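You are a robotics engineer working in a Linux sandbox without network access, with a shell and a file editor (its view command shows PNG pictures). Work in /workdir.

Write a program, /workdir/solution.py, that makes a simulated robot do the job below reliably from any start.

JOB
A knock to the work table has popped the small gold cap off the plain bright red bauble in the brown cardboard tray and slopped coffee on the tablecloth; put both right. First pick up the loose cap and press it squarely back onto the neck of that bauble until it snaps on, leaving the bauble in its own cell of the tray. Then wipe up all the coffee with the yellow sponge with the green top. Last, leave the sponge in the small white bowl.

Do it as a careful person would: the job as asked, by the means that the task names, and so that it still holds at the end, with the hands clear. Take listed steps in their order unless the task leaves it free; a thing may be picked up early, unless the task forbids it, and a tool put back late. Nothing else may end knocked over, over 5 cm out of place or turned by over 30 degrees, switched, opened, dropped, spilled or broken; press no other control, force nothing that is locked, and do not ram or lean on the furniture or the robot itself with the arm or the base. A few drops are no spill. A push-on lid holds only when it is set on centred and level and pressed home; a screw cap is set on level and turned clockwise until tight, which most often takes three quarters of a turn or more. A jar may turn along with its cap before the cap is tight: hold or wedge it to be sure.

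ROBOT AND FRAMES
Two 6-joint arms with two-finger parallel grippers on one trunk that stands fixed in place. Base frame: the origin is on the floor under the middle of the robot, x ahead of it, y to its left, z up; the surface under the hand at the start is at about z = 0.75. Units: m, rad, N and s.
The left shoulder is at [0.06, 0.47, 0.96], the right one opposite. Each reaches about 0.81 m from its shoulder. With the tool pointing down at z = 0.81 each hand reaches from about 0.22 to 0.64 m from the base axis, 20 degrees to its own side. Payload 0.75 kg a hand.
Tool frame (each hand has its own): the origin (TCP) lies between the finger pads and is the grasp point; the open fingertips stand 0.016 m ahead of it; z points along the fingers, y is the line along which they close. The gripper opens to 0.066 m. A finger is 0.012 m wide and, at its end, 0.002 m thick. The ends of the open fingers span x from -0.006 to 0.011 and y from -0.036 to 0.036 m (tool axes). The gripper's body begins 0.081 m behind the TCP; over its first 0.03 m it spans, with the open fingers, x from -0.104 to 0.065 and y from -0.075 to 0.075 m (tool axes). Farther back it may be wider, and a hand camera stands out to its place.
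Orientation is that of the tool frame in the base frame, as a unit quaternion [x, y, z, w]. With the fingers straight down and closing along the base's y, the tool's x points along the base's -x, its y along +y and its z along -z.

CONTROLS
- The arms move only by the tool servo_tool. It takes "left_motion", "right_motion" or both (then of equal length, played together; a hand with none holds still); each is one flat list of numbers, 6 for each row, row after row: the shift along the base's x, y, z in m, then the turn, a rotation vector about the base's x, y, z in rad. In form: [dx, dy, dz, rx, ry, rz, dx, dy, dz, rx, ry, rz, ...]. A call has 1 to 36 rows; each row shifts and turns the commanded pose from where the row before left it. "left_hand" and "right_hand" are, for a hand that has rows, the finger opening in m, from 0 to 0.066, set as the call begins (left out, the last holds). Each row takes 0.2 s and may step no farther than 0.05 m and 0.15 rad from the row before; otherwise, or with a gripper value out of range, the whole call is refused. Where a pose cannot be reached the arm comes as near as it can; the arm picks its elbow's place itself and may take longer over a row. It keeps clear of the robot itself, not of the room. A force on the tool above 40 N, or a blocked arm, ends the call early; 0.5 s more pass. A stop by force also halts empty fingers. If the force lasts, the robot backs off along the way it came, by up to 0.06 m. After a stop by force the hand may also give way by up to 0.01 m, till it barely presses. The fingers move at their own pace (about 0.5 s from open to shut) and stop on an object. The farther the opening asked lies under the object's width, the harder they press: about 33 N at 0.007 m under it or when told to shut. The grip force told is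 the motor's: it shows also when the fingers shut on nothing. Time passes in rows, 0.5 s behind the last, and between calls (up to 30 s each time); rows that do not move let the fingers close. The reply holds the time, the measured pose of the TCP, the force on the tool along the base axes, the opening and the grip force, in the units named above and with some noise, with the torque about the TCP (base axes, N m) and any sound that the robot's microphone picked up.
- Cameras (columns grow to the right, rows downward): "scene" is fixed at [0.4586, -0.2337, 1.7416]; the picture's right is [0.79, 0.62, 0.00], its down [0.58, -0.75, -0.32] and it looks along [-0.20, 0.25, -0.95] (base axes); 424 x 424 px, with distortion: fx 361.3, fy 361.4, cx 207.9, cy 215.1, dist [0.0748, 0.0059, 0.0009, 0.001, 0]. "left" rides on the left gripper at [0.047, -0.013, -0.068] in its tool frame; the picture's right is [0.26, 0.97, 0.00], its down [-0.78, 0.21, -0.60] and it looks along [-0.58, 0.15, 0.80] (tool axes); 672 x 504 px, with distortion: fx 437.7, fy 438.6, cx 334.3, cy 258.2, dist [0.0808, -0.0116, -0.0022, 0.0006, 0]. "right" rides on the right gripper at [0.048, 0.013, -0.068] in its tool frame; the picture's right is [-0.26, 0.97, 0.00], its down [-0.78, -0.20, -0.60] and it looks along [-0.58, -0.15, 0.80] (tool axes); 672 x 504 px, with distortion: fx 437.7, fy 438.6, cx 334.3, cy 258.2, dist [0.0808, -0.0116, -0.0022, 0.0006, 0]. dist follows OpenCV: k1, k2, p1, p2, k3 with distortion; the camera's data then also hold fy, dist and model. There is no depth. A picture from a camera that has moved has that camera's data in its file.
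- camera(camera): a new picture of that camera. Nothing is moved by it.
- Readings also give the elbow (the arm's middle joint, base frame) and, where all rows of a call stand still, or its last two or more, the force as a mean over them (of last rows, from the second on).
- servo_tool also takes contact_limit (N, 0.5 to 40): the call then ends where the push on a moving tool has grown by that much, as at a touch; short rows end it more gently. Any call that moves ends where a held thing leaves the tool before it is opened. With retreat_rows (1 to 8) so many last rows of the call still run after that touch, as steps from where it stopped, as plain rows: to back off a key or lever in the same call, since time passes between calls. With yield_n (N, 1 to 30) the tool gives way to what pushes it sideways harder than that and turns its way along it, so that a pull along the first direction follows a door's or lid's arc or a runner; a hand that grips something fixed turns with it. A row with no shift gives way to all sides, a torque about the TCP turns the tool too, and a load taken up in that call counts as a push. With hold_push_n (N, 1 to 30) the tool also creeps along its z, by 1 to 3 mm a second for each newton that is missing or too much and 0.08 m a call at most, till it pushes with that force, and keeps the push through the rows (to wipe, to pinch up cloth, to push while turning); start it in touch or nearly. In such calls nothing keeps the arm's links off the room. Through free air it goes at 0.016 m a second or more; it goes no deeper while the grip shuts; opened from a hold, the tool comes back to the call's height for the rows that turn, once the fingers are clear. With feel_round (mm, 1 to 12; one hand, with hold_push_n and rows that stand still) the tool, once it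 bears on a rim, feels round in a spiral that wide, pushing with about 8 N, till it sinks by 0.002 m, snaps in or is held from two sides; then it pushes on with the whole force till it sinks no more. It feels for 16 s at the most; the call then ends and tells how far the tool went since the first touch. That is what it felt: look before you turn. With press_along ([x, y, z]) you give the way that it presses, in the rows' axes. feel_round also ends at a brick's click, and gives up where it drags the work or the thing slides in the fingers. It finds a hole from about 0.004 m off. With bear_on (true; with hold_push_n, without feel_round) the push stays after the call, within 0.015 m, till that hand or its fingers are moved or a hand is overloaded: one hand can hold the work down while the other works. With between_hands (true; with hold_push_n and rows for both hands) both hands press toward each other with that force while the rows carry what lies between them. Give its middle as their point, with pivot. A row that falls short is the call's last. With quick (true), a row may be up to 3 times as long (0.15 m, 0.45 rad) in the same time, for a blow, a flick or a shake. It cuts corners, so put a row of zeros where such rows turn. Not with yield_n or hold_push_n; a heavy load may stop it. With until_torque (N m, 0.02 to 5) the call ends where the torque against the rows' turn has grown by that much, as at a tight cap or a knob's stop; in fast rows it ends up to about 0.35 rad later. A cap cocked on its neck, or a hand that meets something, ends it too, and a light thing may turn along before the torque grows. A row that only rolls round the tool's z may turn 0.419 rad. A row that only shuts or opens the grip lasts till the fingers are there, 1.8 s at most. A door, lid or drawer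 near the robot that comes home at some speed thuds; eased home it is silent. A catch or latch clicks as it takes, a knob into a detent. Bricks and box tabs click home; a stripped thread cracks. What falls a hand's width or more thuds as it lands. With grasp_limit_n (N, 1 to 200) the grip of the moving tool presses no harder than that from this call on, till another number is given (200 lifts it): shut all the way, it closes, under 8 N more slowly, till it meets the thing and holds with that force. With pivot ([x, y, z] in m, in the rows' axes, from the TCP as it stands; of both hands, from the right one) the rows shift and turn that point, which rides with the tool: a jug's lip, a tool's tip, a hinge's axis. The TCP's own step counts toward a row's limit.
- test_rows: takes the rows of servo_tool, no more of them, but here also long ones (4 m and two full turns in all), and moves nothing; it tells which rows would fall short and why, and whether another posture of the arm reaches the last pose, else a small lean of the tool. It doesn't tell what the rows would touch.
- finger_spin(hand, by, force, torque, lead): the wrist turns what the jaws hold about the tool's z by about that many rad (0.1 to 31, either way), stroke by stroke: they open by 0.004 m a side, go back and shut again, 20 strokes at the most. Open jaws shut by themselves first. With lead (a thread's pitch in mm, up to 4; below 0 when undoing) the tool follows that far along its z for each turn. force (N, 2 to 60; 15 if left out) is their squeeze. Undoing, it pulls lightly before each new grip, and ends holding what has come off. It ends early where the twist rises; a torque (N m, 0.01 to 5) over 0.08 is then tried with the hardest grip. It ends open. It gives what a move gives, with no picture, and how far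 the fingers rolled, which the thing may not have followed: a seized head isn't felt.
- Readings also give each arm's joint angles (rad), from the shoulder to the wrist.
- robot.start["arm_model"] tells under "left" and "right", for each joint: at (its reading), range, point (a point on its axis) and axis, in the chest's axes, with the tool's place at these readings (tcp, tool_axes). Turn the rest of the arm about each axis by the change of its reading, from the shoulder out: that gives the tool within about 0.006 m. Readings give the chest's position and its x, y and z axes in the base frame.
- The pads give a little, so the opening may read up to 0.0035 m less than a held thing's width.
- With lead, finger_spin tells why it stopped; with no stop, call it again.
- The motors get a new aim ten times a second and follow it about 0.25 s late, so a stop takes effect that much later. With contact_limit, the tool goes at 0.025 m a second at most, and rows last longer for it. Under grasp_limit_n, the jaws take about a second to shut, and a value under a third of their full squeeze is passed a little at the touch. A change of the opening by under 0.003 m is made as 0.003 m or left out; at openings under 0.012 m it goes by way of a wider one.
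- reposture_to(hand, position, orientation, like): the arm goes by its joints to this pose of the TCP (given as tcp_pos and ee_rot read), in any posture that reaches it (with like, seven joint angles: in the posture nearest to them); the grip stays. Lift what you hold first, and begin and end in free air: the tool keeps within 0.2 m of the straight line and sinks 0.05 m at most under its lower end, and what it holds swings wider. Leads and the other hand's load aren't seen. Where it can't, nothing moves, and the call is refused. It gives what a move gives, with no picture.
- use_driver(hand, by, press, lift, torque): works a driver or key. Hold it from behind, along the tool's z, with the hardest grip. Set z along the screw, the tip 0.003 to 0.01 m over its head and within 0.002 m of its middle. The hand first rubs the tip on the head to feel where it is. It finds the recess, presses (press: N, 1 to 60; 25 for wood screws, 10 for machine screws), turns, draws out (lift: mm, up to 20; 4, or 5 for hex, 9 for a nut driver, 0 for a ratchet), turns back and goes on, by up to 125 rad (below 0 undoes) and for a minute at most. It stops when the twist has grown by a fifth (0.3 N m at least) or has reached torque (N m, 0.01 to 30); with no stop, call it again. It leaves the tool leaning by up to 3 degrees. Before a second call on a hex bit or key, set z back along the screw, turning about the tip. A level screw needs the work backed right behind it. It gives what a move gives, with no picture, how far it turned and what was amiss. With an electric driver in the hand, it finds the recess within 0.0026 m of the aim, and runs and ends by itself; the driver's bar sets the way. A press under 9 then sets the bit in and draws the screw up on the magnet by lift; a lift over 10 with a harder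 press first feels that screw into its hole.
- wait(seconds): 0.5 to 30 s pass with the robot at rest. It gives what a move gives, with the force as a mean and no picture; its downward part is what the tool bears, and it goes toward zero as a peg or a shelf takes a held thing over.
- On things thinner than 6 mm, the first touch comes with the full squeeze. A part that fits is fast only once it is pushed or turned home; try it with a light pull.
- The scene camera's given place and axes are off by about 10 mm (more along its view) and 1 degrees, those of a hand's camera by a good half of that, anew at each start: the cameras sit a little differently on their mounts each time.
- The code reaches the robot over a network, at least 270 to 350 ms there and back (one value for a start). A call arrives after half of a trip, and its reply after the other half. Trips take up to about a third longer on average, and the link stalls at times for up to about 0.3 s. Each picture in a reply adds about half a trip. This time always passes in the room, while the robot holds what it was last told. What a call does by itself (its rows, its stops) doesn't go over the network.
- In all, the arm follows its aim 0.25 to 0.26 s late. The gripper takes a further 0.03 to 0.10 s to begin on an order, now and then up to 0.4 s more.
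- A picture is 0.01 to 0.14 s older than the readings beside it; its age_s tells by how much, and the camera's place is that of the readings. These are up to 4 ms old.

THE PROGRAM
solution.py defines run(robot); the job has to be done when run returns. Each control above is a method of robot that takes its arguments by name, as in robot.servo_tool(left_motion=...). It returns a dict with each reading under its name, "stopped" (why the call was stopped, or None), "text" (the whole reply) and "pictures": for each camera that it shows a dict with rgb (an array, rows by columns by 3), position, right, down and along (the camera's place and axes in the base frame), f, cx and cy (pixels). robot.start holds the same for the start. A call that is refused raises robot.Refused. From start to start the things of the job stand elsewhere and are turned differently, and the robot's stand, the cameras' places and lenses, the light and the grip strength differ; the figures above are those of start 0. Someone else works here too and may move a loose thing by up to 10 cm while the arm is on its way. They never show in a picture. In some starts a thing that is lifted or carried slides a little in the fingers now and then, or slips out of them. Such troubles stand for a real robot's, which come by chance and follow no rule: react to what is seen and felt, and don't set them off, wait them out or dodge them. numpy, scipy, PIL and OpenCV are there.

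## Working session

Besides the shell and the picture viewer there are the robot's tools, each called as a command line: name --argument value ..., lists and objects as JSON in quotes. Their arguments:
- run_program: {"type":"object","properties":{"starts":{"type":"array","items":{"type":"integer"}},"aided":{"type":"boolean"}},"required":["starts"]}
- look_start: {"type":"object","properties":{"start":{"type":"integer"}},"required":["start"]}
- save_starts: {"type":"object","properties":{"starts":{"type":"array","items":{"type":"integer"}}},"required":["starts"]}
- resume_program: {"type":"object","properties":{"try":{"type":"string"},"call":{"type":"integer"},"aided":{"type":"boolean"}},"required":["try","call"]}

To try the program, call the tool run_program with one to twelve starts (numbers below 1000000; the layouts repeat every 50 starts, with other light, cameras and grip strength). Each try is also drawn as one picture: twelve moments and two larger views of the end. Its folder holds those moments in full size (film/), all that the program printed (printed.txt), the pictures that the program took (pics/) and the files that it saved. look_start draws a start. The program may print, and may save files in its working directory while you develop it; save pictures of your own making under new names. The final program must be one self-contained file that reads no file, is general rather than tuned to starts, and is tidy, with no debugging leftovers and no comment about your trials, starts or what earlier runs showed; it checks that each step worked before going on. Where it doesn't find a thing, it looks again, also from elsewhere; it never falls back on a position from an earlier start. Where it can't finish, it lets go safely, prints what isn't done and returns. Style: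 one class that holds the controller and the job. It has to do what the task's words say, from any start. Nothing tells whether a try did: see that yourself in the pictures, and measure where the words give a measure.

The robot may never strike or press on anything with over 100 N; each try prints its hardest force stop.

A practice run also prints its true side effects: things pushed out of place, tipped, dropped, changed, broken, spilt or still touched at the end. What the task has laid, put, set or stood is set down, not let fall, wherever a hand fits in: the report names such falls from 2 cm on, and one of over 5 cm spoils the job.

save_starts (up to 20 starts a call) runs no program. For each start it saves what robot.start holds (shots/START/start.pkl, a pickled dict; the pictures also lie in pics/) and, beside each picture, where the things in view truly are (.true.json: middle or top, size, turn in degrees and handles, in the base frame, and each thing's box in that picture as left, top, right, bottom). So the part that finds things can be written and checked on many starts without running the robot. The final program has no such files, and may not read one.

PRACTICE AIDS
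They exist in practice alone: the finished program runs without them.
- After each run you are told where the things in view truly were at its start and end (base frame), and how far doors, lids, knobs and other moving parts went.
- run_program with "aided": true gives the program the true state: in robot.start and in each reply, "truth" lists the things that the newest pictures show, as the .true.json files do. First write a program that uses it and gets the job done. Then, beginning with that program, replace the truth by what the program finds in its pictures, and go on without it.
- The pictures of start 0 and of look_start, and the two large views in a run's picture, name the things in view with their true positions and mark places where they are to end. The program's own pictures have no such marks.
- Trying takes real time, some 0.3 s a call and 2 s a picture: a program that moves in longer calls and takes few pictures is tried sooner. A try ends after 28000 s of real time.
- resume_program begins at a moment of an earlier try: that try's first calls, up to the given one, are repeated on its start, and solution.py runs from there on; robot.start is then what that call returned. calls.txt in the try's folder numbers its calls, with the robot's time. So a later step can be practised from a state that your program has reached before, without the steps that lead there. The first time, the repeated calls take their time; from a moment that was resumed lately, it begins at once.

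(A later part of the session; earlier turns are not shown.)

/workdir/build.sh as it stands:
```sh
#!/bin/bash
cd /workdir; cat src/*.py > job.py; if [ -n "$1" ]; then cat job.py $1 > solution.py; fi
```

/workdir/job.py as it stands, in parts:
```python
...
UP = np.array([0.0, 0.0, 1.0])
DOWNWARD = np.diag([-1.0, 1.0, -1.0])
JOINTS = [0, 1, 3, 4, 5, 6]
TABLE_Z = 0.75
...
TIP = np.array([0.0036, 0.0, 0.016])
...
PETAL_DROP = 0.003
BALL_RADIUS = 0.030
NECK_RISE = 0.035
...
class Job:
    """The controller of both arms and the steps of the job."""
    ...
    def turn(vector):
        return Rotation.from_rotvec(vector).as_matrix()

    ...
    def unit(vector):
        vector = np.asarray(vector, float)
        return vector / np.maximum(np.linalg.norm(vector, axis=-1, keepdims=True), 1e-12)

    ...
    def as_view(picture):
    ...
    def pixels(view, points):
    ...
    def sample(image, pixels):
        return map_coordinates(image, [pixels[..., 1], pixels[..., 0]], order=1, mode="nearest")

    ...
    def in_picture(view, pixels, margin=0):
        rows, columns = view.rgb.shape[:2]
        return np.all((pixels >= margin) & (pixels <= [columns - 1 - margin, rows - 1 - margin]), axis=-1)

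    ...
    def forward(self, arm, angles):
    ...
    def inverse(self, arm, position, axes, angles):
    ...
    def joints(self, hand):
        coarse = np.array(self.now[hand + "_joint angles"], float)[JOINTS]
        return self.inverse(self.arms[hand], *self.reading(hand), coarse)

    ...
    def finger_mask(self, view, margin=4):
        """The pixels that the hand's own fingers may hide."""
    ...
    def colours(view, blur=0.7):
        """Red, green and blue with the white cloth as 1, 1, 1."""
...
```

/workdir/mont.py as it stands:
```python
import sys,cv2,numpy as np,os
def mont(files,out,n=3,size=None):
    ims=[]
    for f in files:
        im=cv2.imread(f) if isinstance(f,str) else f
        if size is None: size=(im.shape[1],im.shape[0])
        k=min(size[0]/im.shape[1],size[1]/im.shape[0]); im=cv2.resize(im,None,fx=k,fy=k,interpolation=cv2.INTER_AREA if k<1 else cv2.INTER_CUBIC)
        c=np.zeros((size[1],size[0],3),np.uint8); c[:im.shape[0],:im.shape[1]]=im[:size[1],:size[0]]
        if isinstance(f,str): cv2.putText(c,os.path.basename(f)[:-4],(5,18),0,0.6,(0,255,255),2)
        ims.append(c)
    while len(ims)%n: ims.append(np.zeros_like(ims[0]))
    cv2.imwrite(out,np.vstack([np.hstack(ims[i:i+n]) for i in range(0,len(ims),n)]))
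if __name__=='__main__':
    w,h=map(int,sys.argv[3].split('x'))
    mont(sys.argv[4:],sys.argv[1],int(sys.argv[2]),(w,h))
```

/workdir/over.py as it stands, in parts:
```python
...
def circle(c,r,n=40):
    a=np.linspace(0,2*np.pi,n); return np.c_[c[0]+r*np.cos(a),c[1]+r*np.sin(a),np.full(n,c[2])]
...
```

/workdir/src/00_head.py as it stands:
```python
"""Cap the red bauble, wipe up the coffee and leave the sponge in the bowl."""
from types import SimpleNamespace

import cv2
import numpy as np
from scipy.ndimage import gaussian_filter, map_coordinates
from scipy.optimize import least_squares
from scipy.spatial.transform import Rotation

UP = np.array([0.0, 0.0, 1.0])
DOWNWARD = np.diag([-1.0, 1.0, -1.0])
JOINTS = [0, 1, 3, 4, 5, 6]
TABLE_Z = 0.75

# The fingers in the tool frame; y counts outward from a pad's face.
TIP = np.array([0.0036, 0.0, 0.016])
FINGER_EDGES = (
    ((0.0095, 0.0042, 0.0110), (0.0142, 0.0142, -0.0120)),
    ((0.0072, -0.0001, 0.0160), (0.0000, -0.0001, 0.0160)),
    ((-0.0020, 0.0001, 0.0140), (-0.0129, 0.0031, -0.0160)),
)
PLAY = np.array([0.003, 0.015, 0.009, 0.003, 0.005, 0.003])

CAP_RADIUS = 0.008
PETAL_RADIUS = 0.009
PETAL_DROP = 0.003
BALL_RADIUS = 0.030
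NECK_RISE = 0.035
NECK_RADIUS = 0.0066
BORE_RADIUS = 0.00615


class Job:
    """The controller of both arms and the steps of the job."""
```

run_program --starts '[1,2,4,7]' --aided true

```text
start 1: the program ran to its end; ended at 77 s after 43 calls; force stops 1, the hardest at 40 N; side effects: sponge was laid on the spill, not wiped over it; picture: runs/020_start1/film.png
truly, at the start (base frame, m): plain bauble middle [0.324, 0.278, 0.786], turned -90.0 degrees; sponge middle [0.263, -0.196, 0.766]; weighing bowl middle [0.414, -0.275, 0.774], turned -97.0 degrees; bauble cap middle [0.324, 0.134, 0.823], turned -90.0 degrees; bauble cap middle [0.324, 0.062, 0.823], turned -90.0 degrees; bauble cap middle [0.396, 0.134, 0.823], turned -90.0 degrees; bauble cap middle [0.324, 0.206, 0.823], turned -90.0 degrees; bauble cap middle [0.396, 0.206, 0.823], turned -90.0 degrees; plain bauble middle [0.324, 0.134, 0.786], turned -90.0 degrees; plain bauble middle [0.324, 0.062, 0.786], turned -90.0 degrees; plain bauble middle [0.396, 0.134, 0.786], turned -90.0 degrees; plain bauble middle [0.324, 0.206, 0.786], turned -90.0 degrees; plain bauble middle [0.396, 0.206, 0.786], turned -90.0 degrees; bauble cap middle [0.396, 0.278, 0.823], turned -90.0 degrees; bauble tray middle [0.36, 0.17, 0.764], turned -90.0 degrees; turntable switch middle [0.478, 0.107, 0.767], slid to 0.0 (shut 0.0, open 0.014)
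truly, at the end (base frame, m): plain bauble middle [0.322, 0.275, 0.786], turned -89.0 degrees; sponge middle [0.263, -0.196, 0.766]; weighing bowl middle [0.414, -0.275, 0.774], turned -97.0 degrees; bauble cap middle [0.312, 0.27, 0.823], turned 173.0 degrees; bauble cap middle [0.325, 0.206, 0.823], turned -90.0 degrees; bauble cap middle [0.397, 0.278, 0.823], turned -90.0 degrees; plain bauble middle [0.325, 0.206, 0.786], turned -90.0 degrees; bauble cap middle [0.397, 0.206, 0.823], turned -90.0 degrees; plain bauble middle [0.397, 0.278, 0.786], turned -90.0 degrees; plain bauble middle [0.397, 0.206, 0.786], turned -90.0 degrees; bauble cap middle [0.324, 0.134, 0.823], turned -90.0 degrees; bauble tray middle [0.36, 0.17, 0.764], turned -90.0 degrees; plain bauble middle [0.324, 0.134, 0.786], turned -90.0 degrees; bauble cap middle [0.396, 0.134, 0.823], turned -90.0 degrees; plain bauble middle [0.396, 0.134, 0.786], turned -90.0 degrees; clear acrylic blank middle [0.495, 0.235, 0.751], turned -90.0 degrees
truly, parts that move: turntable switch slides from 0 (shut) to 14 (open) mm: 0 at the start, 0 to 0 on the way, 0 at the end
table 749.0 F [-0.8, 5.4, 8.6]
grip 0.0147 26.9 held [-0.2  0.   3.7]
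0 1 plan [0.1 0.1] at [0.1 0.1] sink -3.2 ax [ 0.  -0.2] h -1.1 1 0 
F 6 [-1.4  0.4 -3.4] [-1.1  0.5 10.2] w 0.0147 
(([0.325, 0.278, 0.824], 19), ([0.324, 0.278, 0.786], 5))
open (([0.32, 0.278, 0.824], 6), ([0.325, 0.279, 0.786], 6))
at [-0.  -0.3 14.4] w 0.0009
(([0.321, 0.278, 0.825], 7), ([0.325, 0.278, 0.786], 6))
F 6 [-2.6  0.5 10.5] [ 3.1 -2.9 12. ] w 0.0009 
F 12 [-3.7  1.6  8. ] [ 3.6 -1.2 15.3] w 0.0012 
F 18 [-7.   3.2  2.5] [ 3.1 -3.6 17.2] w 0.0014 
F 24 [-8.4  3.8  0.9] [ 3.6 -2.3 31. ] w 0.0014 
F 30 [-8.8  2.9  1.8] [ 0.6 -2.   5.3] w 0.0014 stops so far: 1, the hardest at 40 N stopped in row 2 (left hand): the force on the tool passed its limit at 40 N (the readings are from after the stop); the commanded pose is now the measured one
(([0.313, 0.28, 0.822], 5), ([0.322, 0.28, 0.786], 14))
(([0.312, 0.27, 0.823], 17), ([0.322, 0.275, 0.786], 17))

start 2: the program ran to its end; ended at 105 s after 58 calls; force stops 0; side effects: sponge was laid on the spill, not wiped over it; picture: runs/020_start2/film.png
truly, at the start (base frame, m): plain bauble middle [0.424, 0.228, 0.786], turned -90.0 degrees; sponge middle [0.343, -0.307, 0.766]; weighing bowl middle [0.51, -0.3, 0.774], turned -90.0 degrees; bauble cap middle [0.424, 0.084, 0.823], turned -90.0 degrees; bauble cap middle [0.424, 0.156, 0.823], turned -90.0 degrees; bauble cap middle [0.424, 0.012, 0.823], turned -90.0 degrees; plain bauble middle [0.424, 0.084, 0.786], turned -90.0 degrees; plain bauble middle [0.424, 0.156, 0.786], turned -90.0 degrees; bauble cap middle [0.496, 0.084, 0.823], turned -90.0 degrees; bauble cap middle [0.496, 0.156, 0.823], turned -90.0 degrees; plain bauble middle [0.424, 0.012, 0.786], turned -90.0 degrees; bauble cap middle [0.496, 0.228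, 0.823], turned -90.0 degrees; plain bauble middle [0.496, 0.084, 0.786], turned -90.0 degrees; plain bauble middle [0.496, 0.156, 0.786], turned -90.0 degrees; bauble tray middle [0.46, 0.12, 0.764], turned -90.0 degrees; bauble cap middle [0.34, -0.03, 0.759], turned -90.0 degrees
truly, at the end (base frame, m): plain bauble middle [0.422, 0.228, 0.786], turned -88.0 degrees; sponge middle [0.343, -0.307, 0.766]; weighing bowl middle [0.51, -0.3, 0.774], turned -90.0 degrees; bauble cap middle [0.423, 0.228, 0.823], turned -4.0 degrees; bauble cap middle [0.496, 0.228, 0.823], turned -90.0 degrees; bauble cap middle [0.424, 0.156, 0.823], turned -90.0 degrees; bauble cap middle [0.496, 0.156, 0.823], turned -90.0 degrees; plain bauble middle [0.496, 0.228, 0.786], turned -90.0 degrees; plain bauble middle [0.424, 0.156, 0.786], turned -90.0 degrees; plain bauble middle [0.496, 0.156, 0.786], turned -90.0 degrees; bauble cap middle [0.424, 0.084, 0.823], turned -90.0 degrees; bauble cap middle [0.496, 0.084, 0.823], turned -90.0 degrees; bauble tray middle [0.46, 0.12, 0.764], turned -90.0 degrees; plain bauble middle [0.424, 0.084, 0.786], turned -90.0 degrees; plain bauble middle [0.496, 0.084, 0.786], turned -90.0 degrees; clear acrylic blank middle [0.595, 0.185, 0.751], turned -90.0 degrees
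truly, parts that move: turntable switch slides from 0 (shut) to 14 (open) mm: 0 at the start, 0 to 0 on the way, 0 at the end
table 750.1 F [-8.7, 14.4, 10.4]
grip 0.0147 29.2 held [-0.4  0.   3.3]
0 7 plan [-0.5 -0.5] at [-0.  -0.9] sink 0.0 ax [-0.9 -0.1] h -1.5 1 0 
1 1 plan [-0.1 -0. ] at [-0.3  0.2] sink -3.0 ax [ 0.4 -0.1] h -1.5 0 1 
F 6 [-0.3  0.6 -3.9] [ 9.3 -5.9 12.4] w 0.0147 
(([0.425, 0.228, 0.824], 1), ([0.425, 0.228, 0.786], 1))
open (([0.425, 0.228, 0.825], 1), ([0.424, 0.228, 0.786], 1))
at [ 0.7 -0.6 12.8] w 0.0097
(([0.425, 0.228, 0.825], 3), ([0.425, 0.228, 0.786], 1))
F 6 [ 1.3 -0.3  8.4] [-1.5  0.6 10.3] w 0.0097 
F 12 [1.  0.3 5.7] [ 5.9 -4.6 17. ] w 0.0098 
F 18 [0.6 1.  1.8] [ 0.1  1.2 23.3] w 0.0013 heard: snap
(([0.422, 0.229, 0.822], 1), ([0.423, 0.228, 0.786], 2))
(([0.423, 0.228, 0.823], 1), ([0.422, 0.228, 0.786], 1))

start 4: the program ran to its end; ended at 99 s after 56 calls; force stops 0; side effects: sponge was laid on the spill, not wiped over it; picture: runs/020_start4/film.png
truly, at the start (base frame, m): plain bauble middle [0.374, 0.278, 0.786], turned -90.0 degrees; sponge middle [0.301, -0.216, 0.766]; weighing bowl middle [0.412, -0.337, 0.774], turned -7.0 degrees; bauble cap middle [0.374, 0.134, 0.823], turned -90.0 degrees; bauble cap middle [0.374, 0.062, 0.823], turned -90.0 degrees; bauble cap middle [0.374, 0.206, 0.823], turned -90.0 degrees; bauble cap middle [0.446, 0.134, 0.823], turned -90.0 degrees; plain bauble middle [0.374, 0.134, 0.786], turned -90.0 degrees; plain bauble middle [0.374, 0.062, 0.786], turned -90.0 degrees; bauble cap middle [0.446, 0.206, 0.823], turned -90.0 degrees; plain bauble middle [0.374, 0.206, 0.786], turned -90.0 degrees; bauble cap middle [0.29, 0.02, 0.759], turned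 -90.0 degrees; plain bauble middle [0.446, 0.134, 0.786], turned -90.0 degrees; plain bauble middle [0.446, 0.206, 0.786], turned -90.0 degrees; bauble cap middle [0.446, 0.278, 0.823], turned -90.0 degrees; bauble tray middle [0.41, 0.17, 0.764], turned -90.0 degrees
truly, at the end (base frame, m): plain bauble middle [0.375, 0.277, 0.786], turned -92.0 degrees; sponge middle [0.301, -0.216, 0.766]; weighing bowl middle [0.412, -0.337, 0.774], turned -7.0 degrees; bauble cap middle [0.376, 0.277, 0.823], turned -110.0 degrees; bauble cap middle [0.374, 0.206, 0.823], turned -90.0 degrees; bauble cap middle [0.446, 0.278, 0.823], turned -90.0 degrees; bauble cap middle [0.446, 0.206, 0.823], turned -90.0 degrees; plain bauble middle [0.374, 0.206, 0.786], turned -90.0 degrees; plain bauble middle [0.446, 0.278, 0.786], turned -90.0 degrees; plain bauble middle [0.446, 0.206, 0.786], turned -90.0 degrees; bauble cap middle [0.374, 0.134, 0.823], turned -90.0 degrees; bauble cap middle [0.446, 0.134, 0.823], turned -90.0 degrees; bauble tray middle [0.41, 0.17, 0.764], turned -90.0 degrees; plain bauble middle [0.374, 0.134, 0.786], turned -90.0 degrees; plain bauble middle [0.446, 0.134, 0.786], turned -90.0 degrees; clear acrylic blank middle [0.545, 0.235, 0.751], turned -90.0 degrees
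truly, parts that move: turntable switch slides from 0 (shut) to 14 (open) mm: 0 at the start, 0 to 0 on the way, 0 at the end; kitchen scale tare button slides from 0 (shut) to 2 (open) mm: -0 at the start, -0 to -0 on the way, -0 at the end; turntable plate turns from 0 (shut) to 360 (open) degrees: 0 at the start, 0 to 0 on the way, 0 at the end; engraver switch slides from 0 (shut) to 14 (open) mm: 0 at the start, 0 to 0 on the way, 0 at the end
table 750.5 F [1.1, -0.6, 11.8]
grip 0.0148 33.2 held [0.5 0.  2.5]
0 1 plan [-0.1  0.1] at [-0.  -0.2] sink -0.2 ax [ 0.2 -0.5] h 0.4 0 0 
1 4 plan [ 0.  -0.3] at [ 0.2 -0.7] sink -0.5 ax [-0.2  0. ] h 0.4 0 0 
2 2 plan [-0.2  0.1] at [ 0.1 -0.1] sink -3.1 ax [-0.6  0.4] h 0.4 2 1 
F 6 [-0.6  0.4 -4.1] [-5.5  4.3 11.1] w 0.0148 
(([0.373, 0.278, 0.824], 3), ([0.374, 0.278, 0.786], 1))
open (([0.375, 0.277, 0.825], 1), ([0.374, 0.278, 0.786], 1))
at [-0.7 -0.1 13.1] w 0.0095
(([0.376, 0.278, 0.825], 1), ([0.375, 0.278, 0.786], 1))
F 6 [-0.8 -0.8  9. ] [-2.6  1.1 12.5] w 0.0095 
F 12 [-0.3 -0.9  5.9] [ 3.6 -3.1 15.2] w 0.0097 
F 18 [-1.3 -0.4  1.5] [ 0.7 -1.8 20. ] w 0.0101 heard: snap
(([0.375, 0.277, 0.822], 1), ([0.374, 0.277, 0.786], 1))
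(([0.376, 0.277, 0.823], 2), ([0.375, 0.277, 0.786], 2))

start 7: the program ran to its end; ended at 92 s after 48 calls; force stops 0; side effects: sponge was laid on the spill, not wiped over it; picture: runs/020_start7/film.png
truly, at the start (base frame, m): plain bauble middle [0.374, 0.278, 0.786], turned -90.0 degrees; sponge middle [0.289, -0.24, 0.766]; weighing bowl middle [0.442, -0.296, 0.774], turned -100.0 degrees; bauble cap middle [0.374, 0.062, 0.823], turned -90.0 degrees; bauble cap middle [0.29, 0.02, 0.759], turned -90.0 degrees; plain bauble middle [0.374, 0.062, 0.786], turned -90.0 degrees; bauble cap middle [0.374, 0.134, 0.823], turned -90.0 degrees; bauble cap middle [0.374, 0.206, 0.823], turned -90.0 degrees; kitchen scale tare button middle [0.539, -0.155, 0.769], slid to -0.0 (shut 0.0, open 0.002); bauble cap middle [0.446, 0.134, 0.823], turned -90.0 degrees; plain bauble middle [0.374, 0.134, 0.786], turned -90.0 degrees; bauble cap middle [0.446, 0.206, 0.823], turned -90.0 degrees; plain bauble middle [0.374, 0.206, 0.786], turned -90.0 degrees; plain bauble middle [0.446, 0.134, 0.786], turned -90.0 degrees; bauble tray middle [0.41, 0.17, 0.764], turned -90.0 degrees; plain bauble middle [0.446, 0.206, 0.786], turned -90.0 degrees
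truly, at the end (base frame, m): plain bauble middle [0.374, 0.278, 0.786], turned -90.0 degrees; sponge middle [0.289, -0.24, 0.766]; weighing bowl middle [0.442, -0.296, 0.774], turned -100.0 degrees; bauble cap middle [0.374, 0.278, 0.823], turned -89.0 degrees; bauble cap middle [0.446, 0.278, 0.823], turned -90.0 degrees; bauble cap middle [0.374, 0.206, 0.823], turned -90.0 degrees; bauble cap middle [0.446, 0.206, 0.823], turned -90.0 degrees; plain bauble middle [0.446, 0.278, 0.786], turned -90.0 degrees; plain bauble middle [0.374, 0.206, 0.786], turned -90.0 degrees; plain bauble middle [0.446, 0.206, 0.786], turned -90.0 degrees; bauble cap middle [0.374, 0.134, 0.823], turned -90.0 degrees; bauble tray middle [0.41, 0.17, 0.764], turned -90.0 degrees; bauble cap middle [0.446, 0.134, 0.823], turned -90.0 degrees; plain bauble middle [0.374, 0.134, 0.786], turned -90.0 degrees; plain bauble middle [0.446, 0.134, 0.786], turned -90.0 degrees; clear acrylic blank middle [0.545, 0.235, 0.751], turned -90.0 degrees
truly, parts that move: kitchen scale tare button slides from 0 (shut) to 2 (open) mm: -0 at the start, -0 to -0 on the way, -0 at the end; turntable switch slides from 0 (shut) to 14 (open) mm: 0 at the start, 0 to 0 on the way, 0 at the end
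table 752.5 F [-4.3, 7.0, 12.0]
grip 0.0147 32.4 held [0.5 0.  3.5]
0 6 plan [ 0.2 -0.1] at [ 0.5 -0.4] sink 0.2 ax [-0.4 -0.3] h -0.1 0 0 
1 7 plan [ 0.1 -0.3] at [-0.1 -0.7] sink -3.0 ax [0.1 0.1] h -0.1 1 0 
F 6 [-1.1 -0.2 -4.7] [-2.3  0.7 11.1] w 0.0147 heard: snap
(([0.373, 0.278, 0.823], 1), ([0.374, 0.278, 0.786], 1))
(([0.374, 0.278, 0.823], 0), ([0.374, 0.278, 0.786], 0))
```

```bash
cd /workdir
cat > src/33_loop.py <<'E'
    def find_loop(self, view, feet, ways, spins):
        """Which of these places and axes of the cap, and which spin, its wire loop bears out best."""
        red, green, _ = self.colours(view, 0.7)
        down, right = np.gradient(np.sqrt((red + green) / 2 + 0.02))
        free = 1.0 - self.finger_mask(view, 2)
        angle = np.linspace(-2.5, 2.5, 30)
        best = None
        for spin in spins:
            across = self.unit(np.cross(ways, [np.cos(spin), np.sin(spin), 0]))
            spokes = np.cos(angle)[:, None] * ways[:, None] + np.sin(angle)[:, None] * across[:, None]
            spots = self.pixels(view, (feet + LOOP_RISE * ways)[:, None] + LOOP_RADIUS * spokes)
            along = self.unit(np.gradient(spots, axis=1))
            normals = along[..., ::-1] * [1, -1]
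            strength = []
            for side in (-1.1, 1.1):
                beside = spots + side * normals
                slope = np.stack([self.sample(right, beside), self.sample(down, beside)], -1)
                strength.append(np.abs(np.sum(slope * normals, -1)) - np.abs(np.sum(slope * along, -1)))
            seen = self.sample(free, spots)
            score = np.sum(np.clip(sum(strength) / 2, -0.02, 0.04) * seen, axis=1) / (seen.sum(1) + 8) / 0.04
            index = score.argmax()
            if best is None or score[index] > best.score:
                best = SimpleNamespace(foot=feet[index], way=ways[index], spin=spin, score=score[index],
                                       spots=spots[index])
        return best

    def find_tilt(self, view, held):
        """The cap as it sits in the fingers, which let it swing about the line between them."""
        tilts, aside, ahead = np.meshgrid(np.radians(np.arange(-32, 33.0)), np.linspace(-0.0008, 0.0008, 5),
                                          np.linspace(-0.0003, 0.0003, 3))
        ways = -np.c_[np.sin(tilts.ravel()), 0 * tilts.ravel(), np.cos(tilts.ravel())]
        feet = TIP + held - 0.004 * (UP + ways) + np.c_[ahead.ravel(), aside.ravel(), 0 * aside.ravel()]
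        return self.find_loop(view, view.tcp + feet @ view.tool.T, ways @ view.tool.T, np.radians(np.arange(-60, 61, 5)))

E
sed -i 's/^BALL_RADIUS/LOOP_RISE = 0.014\nLOOP_RADIUS = 0.0047\nBALL_RADIUS/' src/00_head.py; echo >> src/32_held.py; ./build.sh
cat > t10.py <<'E'
import pickle,numpy as np,cv2,sys,time
import job
from job import *
from mont import mont
J=Job.__new__(Job); np.set_printoptions(linewidth=200,suppress=True,precision=1)
ims=[]
for s,ks in ((1,(0,1,3,4,7,9,10,12)),(0,(0,4,9,12)),(4,(0,1,3,5))):
  V=pickle.load(open(f'runs/017_start{s}/views.pkl','rb')); L=pickle.load(open(f'runs/017_start{s}/log.pkl','rb'))
  for k in ks:
    d=L[k]; v=V[d['iv']-(1 if k==0 else 0)][2]; t=time.time(); r=J.find_tilt(v,L[0]['held']+[0,0,.0005]); t=time.time()-t
    tc=min((t for t in v.truth if t['name']=='bauble cap'),key=lambda t:np.linalg.norm(np.array(t['centre'])-v.tcp))
    print(s,k,'tilt %.0f'%np.degrees(np.arcsin(r.way[0])),'true',tc['tilt'],'spin %.0f'%np.degrees(r.spin),'true',tc['yaw']+90,'score %.2f'%r.score,'%.2fs'%t)
    c=J.pixels(v,r.foot+.008*UP).astype(int)-65; im=cv2.resize(v.rgb[c[1]:c[1]+130,c[0]:c[0]+130,::-1],None,fx=2,fy=2,interpolation=cv2.INTER_CUBIC)
    for p in r.spots: cv2.circle(im,tuple(((p-c+.5)*2).astype(int)),1,(255,255,0),-1)
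    ims.append(im)
mont(ims,'tmp/a.png',6,(260,260))
E
python3 t10.py
```

```text
1 0 tilt -24 true 1 spin -30 true 0.0 score 0.65 0.26s
1 1 tilt 24 true 28 spin 20 true 0.0 score 0.59 0.28s
1 3 tilt 23 true 21 spin 15 true 0.0 score 0.62 0.28s
1 4 tilt 14 true 15 spin -5 true 0.0 score 0.66 0.28s
1 7 tilt -18 true 12 spin -45 true -14.0 score 0.45 0.29s
1 9 tilt -19 true 2 spin -45 true -15.0 score 0.64 0.30s
1 10 tilt -0 true 9 spin -20 true -15.0 score 0.60 0.28s
1 12 tilt 9 true 1 spin -15 true -15.0 score 0.62 0.27s
0 0 tilt -2 true 1 spin 0 true 0.0 score 0.71 0.26s
0 4 tilt 7 true 5 spin 0 true 0.0 score 0.71 0.26s
0 9 tilt 0 true 10 spin 0 true -1.0 score 0.70 0.27s
0 12 tilt -2 true 10 spin 0 true -1.0 score 0.63 0.27s
4 0 tilt -28 true 0 spin -35 true 0.0 score 0.60 0.26s
4 1 tilt -9 true 9 spin 15 true 5.0 score 0.52 0.27s
4 3 tilt 15 true 11 spin -10 true 6.0 score 0.43 0.28s
4 5 tilt -6 true 6 spin 10 true 9.0 score 0.59 0.27s
```

View /workdir/tmp/a.png

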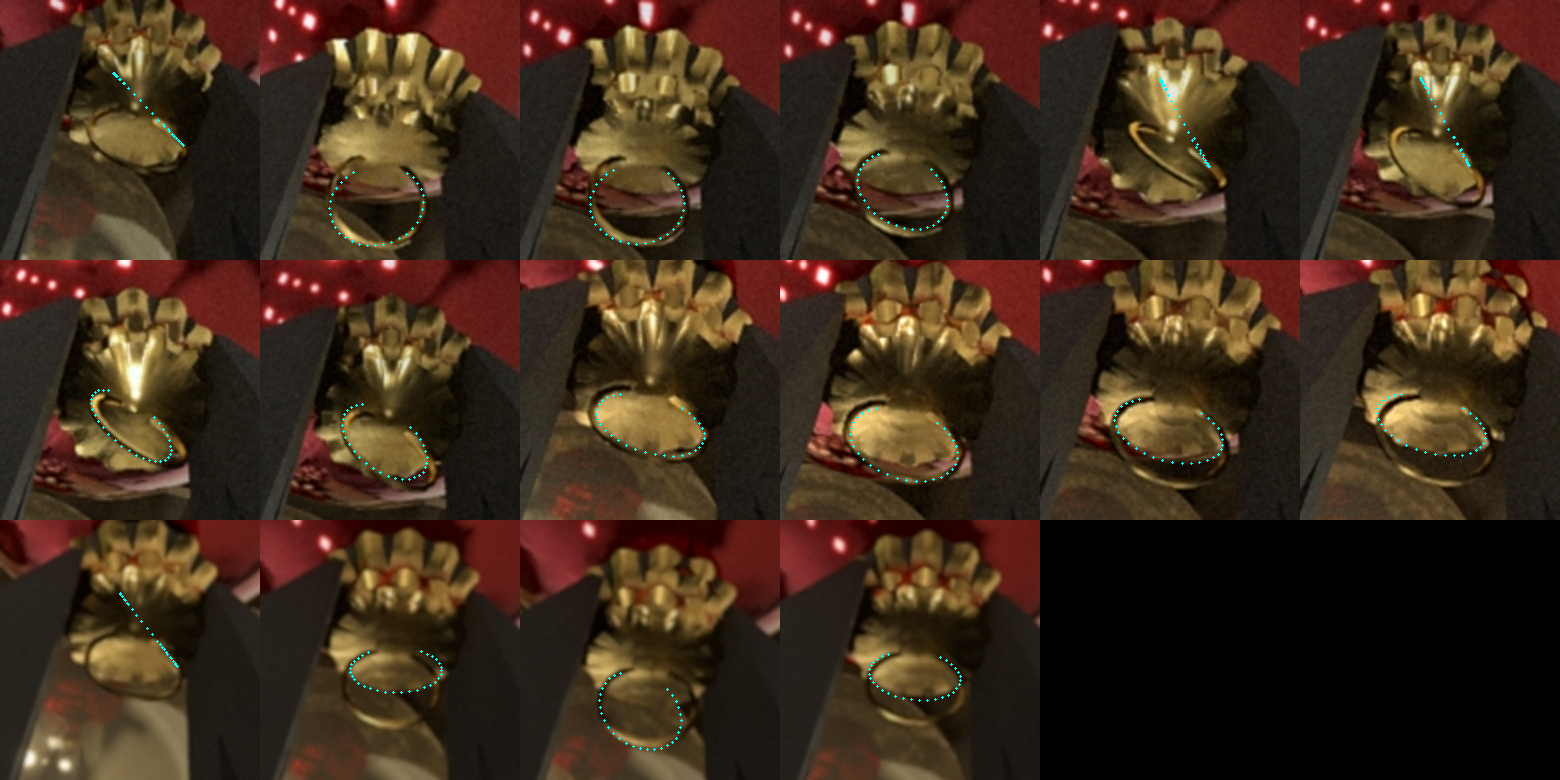

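```bash
cd /workdir && rm src/33_loop.py && sed -i '/^LOOP_R/d' src/00_head.py && python3 - <<'E'
import pickle,cv2,numpy as np
from mont import mont
ims=[]
for s in (0,4):
    D=pickle.load(open(f'runs/006_start{s}/out.pkl','rb'))
    ims.append(cv2.resize(np.asarray(D[0][2]['rgb'])[...,::-1],None,fx=1.85,fy=1.85,interpolation=cv2.INTER_CUBIC))
mont(ims,'tmp/a.png',2,(785,785))
E
```

```text
(no output)
```

View /workdir/tmp/a.png

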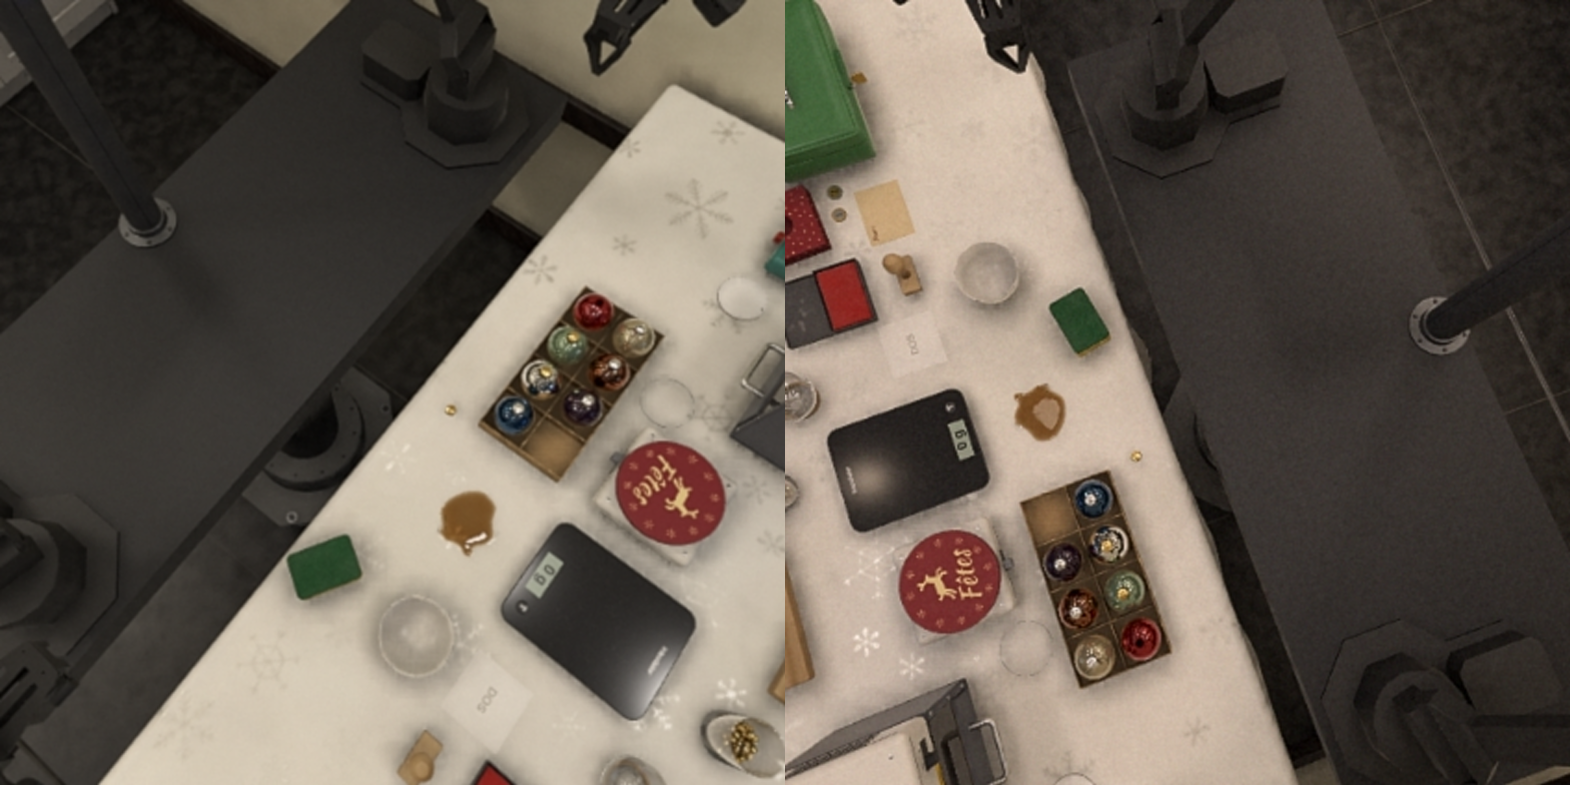

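```bash
cd /workdir && cat > src/25_plan.py <<'E'
    # -------------------------------------------------- finders, from above

    def plan(self, view, height, step=0.002, middle=(0.42, 0.0), reach=(0.30, 0.62)):
        """A picture redrawn on a level plane, in the base's x and y."""
        xs, ys = (np.arange(centre - half, centre + half, step) for centre, half in zip(middle, reach))
        points = np.stack(np.broadcast_arrays(xs[:, None], ys[None], height), -1)
        spots = self.pixels(view, points)
        seen = self.in_picture(view, spots, 2) & ((points - view.eye) @ view.axes[:, 2] > 0.02)
        if hasattr(view, "tcp"):
            seen &= self.sample(self.finger_mask(view) * 1.0, spots) == 0
        blur = max(0.3, 0.4 * step * view.lens[0, 0] / abs(view.eye[2] - height))
        red, green, blue = (self.sample(channel, spots) for channel in self.colours(view, blur))
        high, low = np.max([red, green, blue], 0), np.min([red, green, blue], 0)
        return SimpleNamespace(points=points, step=step, seen=seen, red=red, green=green, blue=blue, high=high,
                               pale=seen & (high > 0.45) & (low > 0.82 * high))

    @staticmethod
    def widened(plan, mask, margin):
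        return cv2.distanceTransform(np.uint8(~mask), cv2.DIST_L2, 5) * plan.step <= margin

    def patches(self, plan, mask, least, gap=0.0):
        """The connected parts of a mask with their holes filled, measured in metres."""
        kernel = cv2.getStructuringElement(cv2.MORPH_ELLIPSE, (1 + 2 * round(gap / plan.step / 2),) * 2)
        joined = cv2.morphologyEx(np.uint8(mask & plan.seen), cv2.MORPH_CLOSE, kernel)
        count, labels, stats, _ = cv2.connectedComponentsWithStats(np.uint8(binary_fill_holes(joined)))
        found = []
        for label in np.flatnonzero(stats[1:, 4] * plan.step ** 2 >= least) + 1:
            inside = labels == label
            points = plan.points[inside]
            corners = cv2.boxPoints(cv2.minAreaRect(np.float32(points[:, :2]))).astype(float)
            short, long = sorted(np.diff(corners[:3], axis=0), key=np.linalg.norm)
            found.append(SimpleNamespace(
                inside=inside, points=points, area=len(points) * plan.step ** 2,
                centre=np.r_[corners.mean(0), points[0, 2]], way=self.unit(np.r_[long, 0]),
                length=np.linalg.norm(long) + plan.step, width=np.linalg.norm(short) + plan.step))
        return found

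    def around(self, plan, patch, near, far):
        return self.widened(plan, patch.inside, far) & ~self.widened(plan, patch.inside, near) & plan.seen

    @staticmethod
    def share(mask, region):
        return np.sum(mask & region) / max(region.sum(), 1)

    def spot_bauble(self, view):
        """Crimson patches of a bauble's size that lie in brown cardboard, the best first."""
        plan = self.plan(view, BALL_Z)
        red, green, blue = plan.red, plan.green, plan.blue
        crimson = (red > 0.12) & (green < 0.5 * red) & (green - blue < 0.1 * red)
        brown = (red < 0.75) & (green > 0.55 * red) & (blue < 0.85 * red)
        found = []
        for patch in self.patches(plan, crimson, 0.0009, 0.008):
            if 0.04 < patch.length < 0.072 and patch.width > 0.6 * patch.length:
                patch.score = self.share(brown, self.around(plan, patch, 0.004, 0.012))
                found.append(patch)
        return sorted((patch for patch in found if patch.score > 0.3), key=lambda patch: -patch.score * patch.area)

    def spot_cap(self, view):
        """Small gold patches that lie on the bare cloth, the best first."""
        plan = self.plan(view, TABLE_Z + 0.005, 0.0015)
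        yellow = (plan.red + plan.green) / 2 - plan.blue
        gold = (yellow > 0.2 * plan.red + 0.03) & (plan.green > 0.62 * plan.red)
        found = []
        for patch in self.patches(plan, gold, 0.00007, 0.003):
            if 0.010 < patch.length < 0.029 and self.share(plan.pale, self.around(plan, patch, 0.005, 0.012)) > 0.6:
                patch.score = np.percentile((yellow - (plan.red - plan.green))[patch.inside], 75)
                found.append(patch)
        return sorted((patch for patch in found if patch.score > 0.1), key=lambda patch: -patch.score)

    def spot_sponge(self, view, height=TABLE_Z + SPONGE[2]):
        """Green patches of the size of the sponge's top, the best first."""
        plan = self.plan(view, height)
        green = (plan.green > 0.08) & (plan.green > 1.35 * plan.red) & (plan.green > 1.15 * plan.blue)
        found = self.patches(plan, green, 0.003, 0.004)
        for patch in found:
            patch.score = -np.hypot(patch.length - SPONGE[0], patch.width - SPONGE[1])
        return sorted((patch for patch in found if patch.score > -0.02), key=lambda patch: -patch.score)

    def spot_coffee(self, view):
        """Brown patches that lie on the bare cloth, the most coffee-like first."""
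        plan = self.plan(view, TABLE_Z)
        red, green, blue = plan.red, plan.green, plan.blue
        brown = (red > 0.2) & (blue < 0.72 * red) & (green > 0.5 * red) & (green < 0.88 * red)
        found = []
        for patch in self.patches(plan, brown, 0.0008, 0.004):
            if patch.length < 0.16 and self.share(plan.pale, self.around(plan, patch, 0.005, 0.015)) > 0.6:
                patch.score = np.percentile((1 - blue / np.maximum(red, 0.01))[patch.inside], 75)
                found.append(patch)
        return sorted((patch for patch in found if patch.score > 0.45), key=lambda patch: -patch.score)

E
sed -i 's/^from scipy.ndimage import .*/from scipy.ndimage import binary_fill_holes, gaussian_filter, map_coordinates/; s/^BALL_RADIUS = 0.030/BALL_RADIUS = 0.030\nBALL_Z = 0.784/' src/00_head.py
sed -i 's/^BORE_RADIUS.*/&\nSPONGE = (0.090, 0.060, 0.032)\nBOWL_RADIUS = 0.050\nBOWL_HEIGHT = 0.049/' src/00_head.py; ./build.sh
cat > t11.py <<'E'
import pickle,json,numpy as np,cv2,sys,time
from job import *
J=Job.__new__(Job); J.arms={}; np.set_printoptions(linewidth=200,suppress=True,precision=0)
def scenes():
    for s in (0,1,2,4,7,11,12,19):
        D=pickle.load(open(f'runs/006_start{s}/out.pkl','rb')); yield f'p{s}',J.as_view(D[0][2]),D[0][4]
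    for s in range(50):
        st=pickle.load(open(f'shots/{s}/start.pkl','rb')); T=json.load(open(f'shots/{s}/pics/000_scene.true.json'))
        yield f's{s}',J.as_view(st['pictures']['scene']),T
if __name__=='__main__':
    for n,v,T in scenes():
        T=T if isinstance(T,list) else T.get('things',T)
        red=np.array(T[0]['centre']); sp=[np.array(t['centre']) for t in T if t['name']=='sponge'][0]
        out=n
        for name,f,ref in (('red',J.spot_bauble,red),('cap',J.spot_cap,red+[-.084,-.258,0]),('spg',J.spot_sponge,sp),('cof',J.spot_coffee,red+[.02,-.37,0])):
            R=f(v); out+=f' |{name} '+' '.join(('ok' if np.linalg.norm((r.centre-ref)[:2])<.045 else 'X%s'%((r.centre-red)[:2]*100))+'%.2f'%r.score for r in R[:2])
        print(out)
E
python3 t11.py
```

```text
p0 |red ok0.74 |cap X[ -0. -11.]0.19 ok0.17 |spg ok-0.00 |cof ok0.61
p1 |red ok0.85 |cap ok0.20 X[ -3. -12.]0.20 |spg ok-0.01 |cof ok0.62
p2 |red ok0.81 |cap ok0.22 X[  1. -12.]0.19 |spg ok-0.00 |cof ok0.62
p4 |red ok0.95 |cap X[  1. -14.]0.21 ok0.21 |spg ok-0.00 |cof ok0.61 X[ 25. -18.]0.54
p7 |red ok0.75 |cap X[ -2. -11.]0.18 ok0.17 |spg ok-0.00 |cof ok0.62
p11 |red ok0.98 |cap ok0.20 |spg ok-0.01 |cof X[  3. -42.]0.62 X[ 25. -22.]0.51
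p12 |red ok0.88 |cap ok0.18 |spg ok-0.00 |cof ok0.62 X[ 23. -16.]0.55
p19 |red ok0.94 |cap X[  0. -14.]0.22 ok0.21 |spg ok-0.01 |cof ok0.62 X[ 25. -18.]0.53
s0 |red ok0.73 |cap X[ -0. -11.]0.20 ok0.18 |spg ok-0.01 |cof ok0.61
s1 |red ok0.82 |cap ok0.21 X[ -3. -12.]0.21 |spg ok-0.01 |cof ok0.62
s2 |red ok0.81 |cap ok0.21 X[  0. -12.]0.20 |spg ok-0.00 |cof ok0.62
s3 |red ok0.73 |cap ok0.19 |spg ok-0.01 |cof ok0.62
s4 |red ok0.89 |cap ok0.21 X[ 24. -83.]0.14 |spg  |cof ok0.61 X[ 25. -18.]0.53
s5 |red  |cap X[  1. -11.]0.19 ok0.18 |spg ok-0.00 |cof ok0.59 X[ 26. -15.]0.52
s6 |red ok0.94 |cap ok0.23 |spg ok-0.00 |cof X[ 25. -17.]0.53
s7 |red ok0.72 |cap X[ -2. -11.]0.18 ok0.16 |spg ok-0.00 |cof ok0.62 X[ 23. -15.]0.55
s8 |red  |cap ok0.21 |spg ok-0.00 |cof ok0.65 X[ 26. -18.]0.53
s9 |red ok0.99 |cap ok0.23 X[ 24. -82.]0.17 |spg ok-0.00 |cof ok0.63 X[ 4. -2.]0.56
s10 |red ok0.86 |cap ok0.21 X[ 26. -85.]0.17 |spg ok-0.00 |cof X[  7. -38.]0.59
s11 |red  |cap ok0.20 |spg ok-0.01 |cof X[  3. -42.]0.62
s12 |red ok0.87 |cap ok0.17 |spg ok-0.00 |cof ok0.62 X[ 23. -16.]0.54
s13 |red ok0.93 |cap ok0.24 |spg  |cof ok0.61
s14 |red  |cap ok0.21 X[ -0. -14.]0.20 |spg  |cof ok0.62
s15 |red ok0.95 |cap ok0.21 |spg ok-0.01 |cof ok0.59 X[ 24. -20.]0.52
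s16 |red ok0.87 |cap ok0.20 |spg ok-0.01 |cof ok0.63
s17 |red ok0.73 |cap ok0.22 |spg ok-0.00 |cof ok0.61 X[ 26. -16.]0.51
s18 |red  |cap X[ -2. -14.]0.20 ok0.18 |spg ok-0.00 |cof ok0.61 X[ 23. -17.]0.53
s19 |red ok0.94 |cap ok0.20 X[  0. -14.]0.19 |spg ok-0.01 |cof ok0.63
s20 |red ok0.96 X[ 26. -68.]0.45 |cap ok0.21 X[  4. -13.]0.18 |spg ok-0.00 |cof ok0.64
s21 |red ok0.97 |cap X[  2. -16.]0.20 ok0.20 |spg ok-0.01 |cof ok0.63
s22 |red ok0.97 |cap ok0.21 X[ 22. -86.]0.15 |spg ok-0.01 |cof ok0.62
s23 |red ok0.78 |cap ok0.22 X[ -1. -11.]0.19 |spg ok-0.00 |cof ok0.62
s24 |red ok0.99 |cap ok0.18 X[ 23. -83.]0.15 |spg ok-0.00 |cof ok0.61 X[ 24. -17.]0.51
s25 |red ok0.81 |cap X[ -0. -13.]0.21 ok0.19 |spg ok-0.01 |cof ok0.62
s26 |red ok0.58 |cap ok0.21 X[  0. -15.]0.19 |spg ok-0.00 |cof ok0.61 X[ 25. -19.]0.55
s27 |red ok0.83 |cap ok0.20 |spg ok-0.00 |cof ok0.62
s28 |red ok0.90 |cap ok0.21 X[ 24. -84.]0.14 |spg ok-0.00 |cof ok0.64
s29 |red ok0.83 |cap ok0.22 X[ -1. -13.]0.19 |spg ok-0.00 |cof ok0.62
s30 |red ok0.74 |cap ok0.20 X[ -0. -11.]0.19 |spg  |cof ok0.60
s31 |red ok0.93 |cap ok0.23 |spg ok-0.00 |cof ok0.59 X[ 26. -15.]0.52
s32 |red ok0.72 |cap ok0.20 |spg ok-0.01 |cof X[  7. -39.]0.61
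s33 |red ok0.75 |cap ok0.22 |spg  |cof ok0.61 X[ 5. -4.]0.55
s34 |red ok0.78 |cap ok0.20 X[  0. -11.]0.18 |spg ok-0.00 |cof ok0.59 X[ 25. -15.]0.53
s35 |red ok0.85 |cap ok0.20 X[ -1. -14.]0.19 |spg ok-0.00 |cof ok0.62
s36 |red ok0.90 |cap ok0.19 |spg ok-0.01 |cof ok0.61 X[ 24. -17.]0.52
s37 |red ok0.88 |cap ok0.19 |spg ok-0.01 |cof ok0.63
s38 |red ok0.94 |cap X[ -1. -15.]0.21 ok0.20 |spg  |cof ok0.62
s39 |red ok0.92 |cap X[ 16. -87.]0.23 ok0.21 |spg ok-0.00 |cof ok0.61 X[ 23. -16.]0.52
s40 |red ok0.82 |cap ok0.20 |spg ok-0.01 |cof ok0.63
s41 |red ok0.81 |cap ok0.20 X[ -2. -12.]0.18 |spg ok-0.01 |cof ok0.61
s42 |red ok0.66 |cap ok0.23 |spg ok-0.00 |cof ok0.61
s43 |red ok0.81 |cap X[ -2. -12.]0.17 X[ 23. -83.]0.15 |spg ok-0.00 |cof ok0.61
s44 |red ok0.90 |cap ok0.19 X[  3. -13.]0.17 |spg ok-0.00 |cof ok0.61
s45 |red ok0.92 |cap ok0.22 X[  1. -15.]0.19 |spg ok-0.01 |cof X[  6. -39.]0.62
s46 |red ok0.90 |cap ok0.22 X[  1. -12.]0.21 |spg ok-0.00 |cof ok0.61
s47 |red ok0.83 |cap ok0.19 X[ -2. -15.]0.18 |spg ok-0.00 |cof ok0.62 X[ 23. -18.]0.53
s48 |red ok0.68 |cap ok0.19 X[ -1. -12.]0.16 |spg ok-0.00 |cof ok0.62 X[ 24. -16.]0.54
s49 |red ok0.68 |cap ok0.20 |spg ok-0.00 |cof ok0.64
```

```bash
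cd /workdir && cat > t12.py <<'E'
import pickle,numpy as np
from job import *
class R: start=pickle.load(open('shots/0/start.pkl','rb'))
J=Job(R); np.set_printoptions(linewidth=200,suppress=True,precision=2)
m=R.start['arm_model']['right']; print(np.array(m['range'])[JOINTS].T); print(np.array(m['point'])[JOINTS])
arm=J.arms['right']; sh=np.array([.06,-.47,0])
for tilt in (0,10,20,30):
  for z in (.752,.77,.85,.95,1.05):
    q=J.joints('right'); way=J.unit([.7,.7,0]); ax=J.turn(np.cross(way,UP)*np.radians(tilt))@DOWNWARD; lo=None; ok=[]
    for r in np.r_[np.arange(.45,.1,-.01),np.arange(.1,.8,.005)]:
        p=sh+way*r+UP*z-ax@TIP; q2=J.inverse(arm,p,ax,q); rg=np.array(m['range'])[JOINTS]
        if np.linalg.norm(J.forward(arm,q2)[0]-p)<1e-4 and (q2>rg[:,0]).all() and (q2<rg[:,1]).all(): ok.append(r); q=q2
    print(tilt,z,'%.3f %.3f'%(min(ok),max(ok)),end=' | ')
  print()
E
python3 t12.py; python3 - <<'E'
import pickle,cv2,numpy as np
from mont import mont
ims=[]
for s in (0,4,11):
    D=pickle.load(open(f'runs/006_start{s}/out.pkl','rb'))
    for i in (11,12,13): ims.append(np.asarray(D[i][2]['rgb'])[...,::-1].copy())
mont([cv2.resize(i,(504,378),interpolation=cv2.INTER_AREA) for i in ims],'tmp/a.png',3,(504,378))
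E
```

```text
[[-3.05 -1.82  0.03 -3.05 -1.83 -3.05]
 [ 3.05  1.22  3.11  3.05  2.2   3.05]]
[[ 0.06 -0.47 -0.05]
 [ 0.06 -0.47  0.  ]
 [ 0.18 -0.36  0.26]
 [ 0.32 -0.22  0.23]
 [ 0.39 -0.15  0.21]
 [ 0.39 -0.15  0.1 ]]
0 0.752 0.100 0.595 | 0 0.77 0.100 0.595 | 0 0.85 0.100 0.590 | 0 0.95 0.100 0.565 | 0 1.05 0.100 0.520 | 
10 0.752 0.105 0.630 | 10 0.77 0.105 0.635 | 10 0.85 0.100 0.630 | 10 0.95 0.100 0.605 | 10 1.05 0.100 0.555 | 
20 0.752 0.145 0.665 | 20 0.77 0.140 0.670 | 20 0.85 0.100 0.665 | 20 0.95 0.100 0.645 | 20 1.05 0.100 0.600 | 
30 0.752 0.175 0.450 | 30 0.77 0.390 0.700 | 30 0.85 0.100 0.450 | 30 0.95 0.100 0.450 | 30 1.05 0.100 0.640 | 
```

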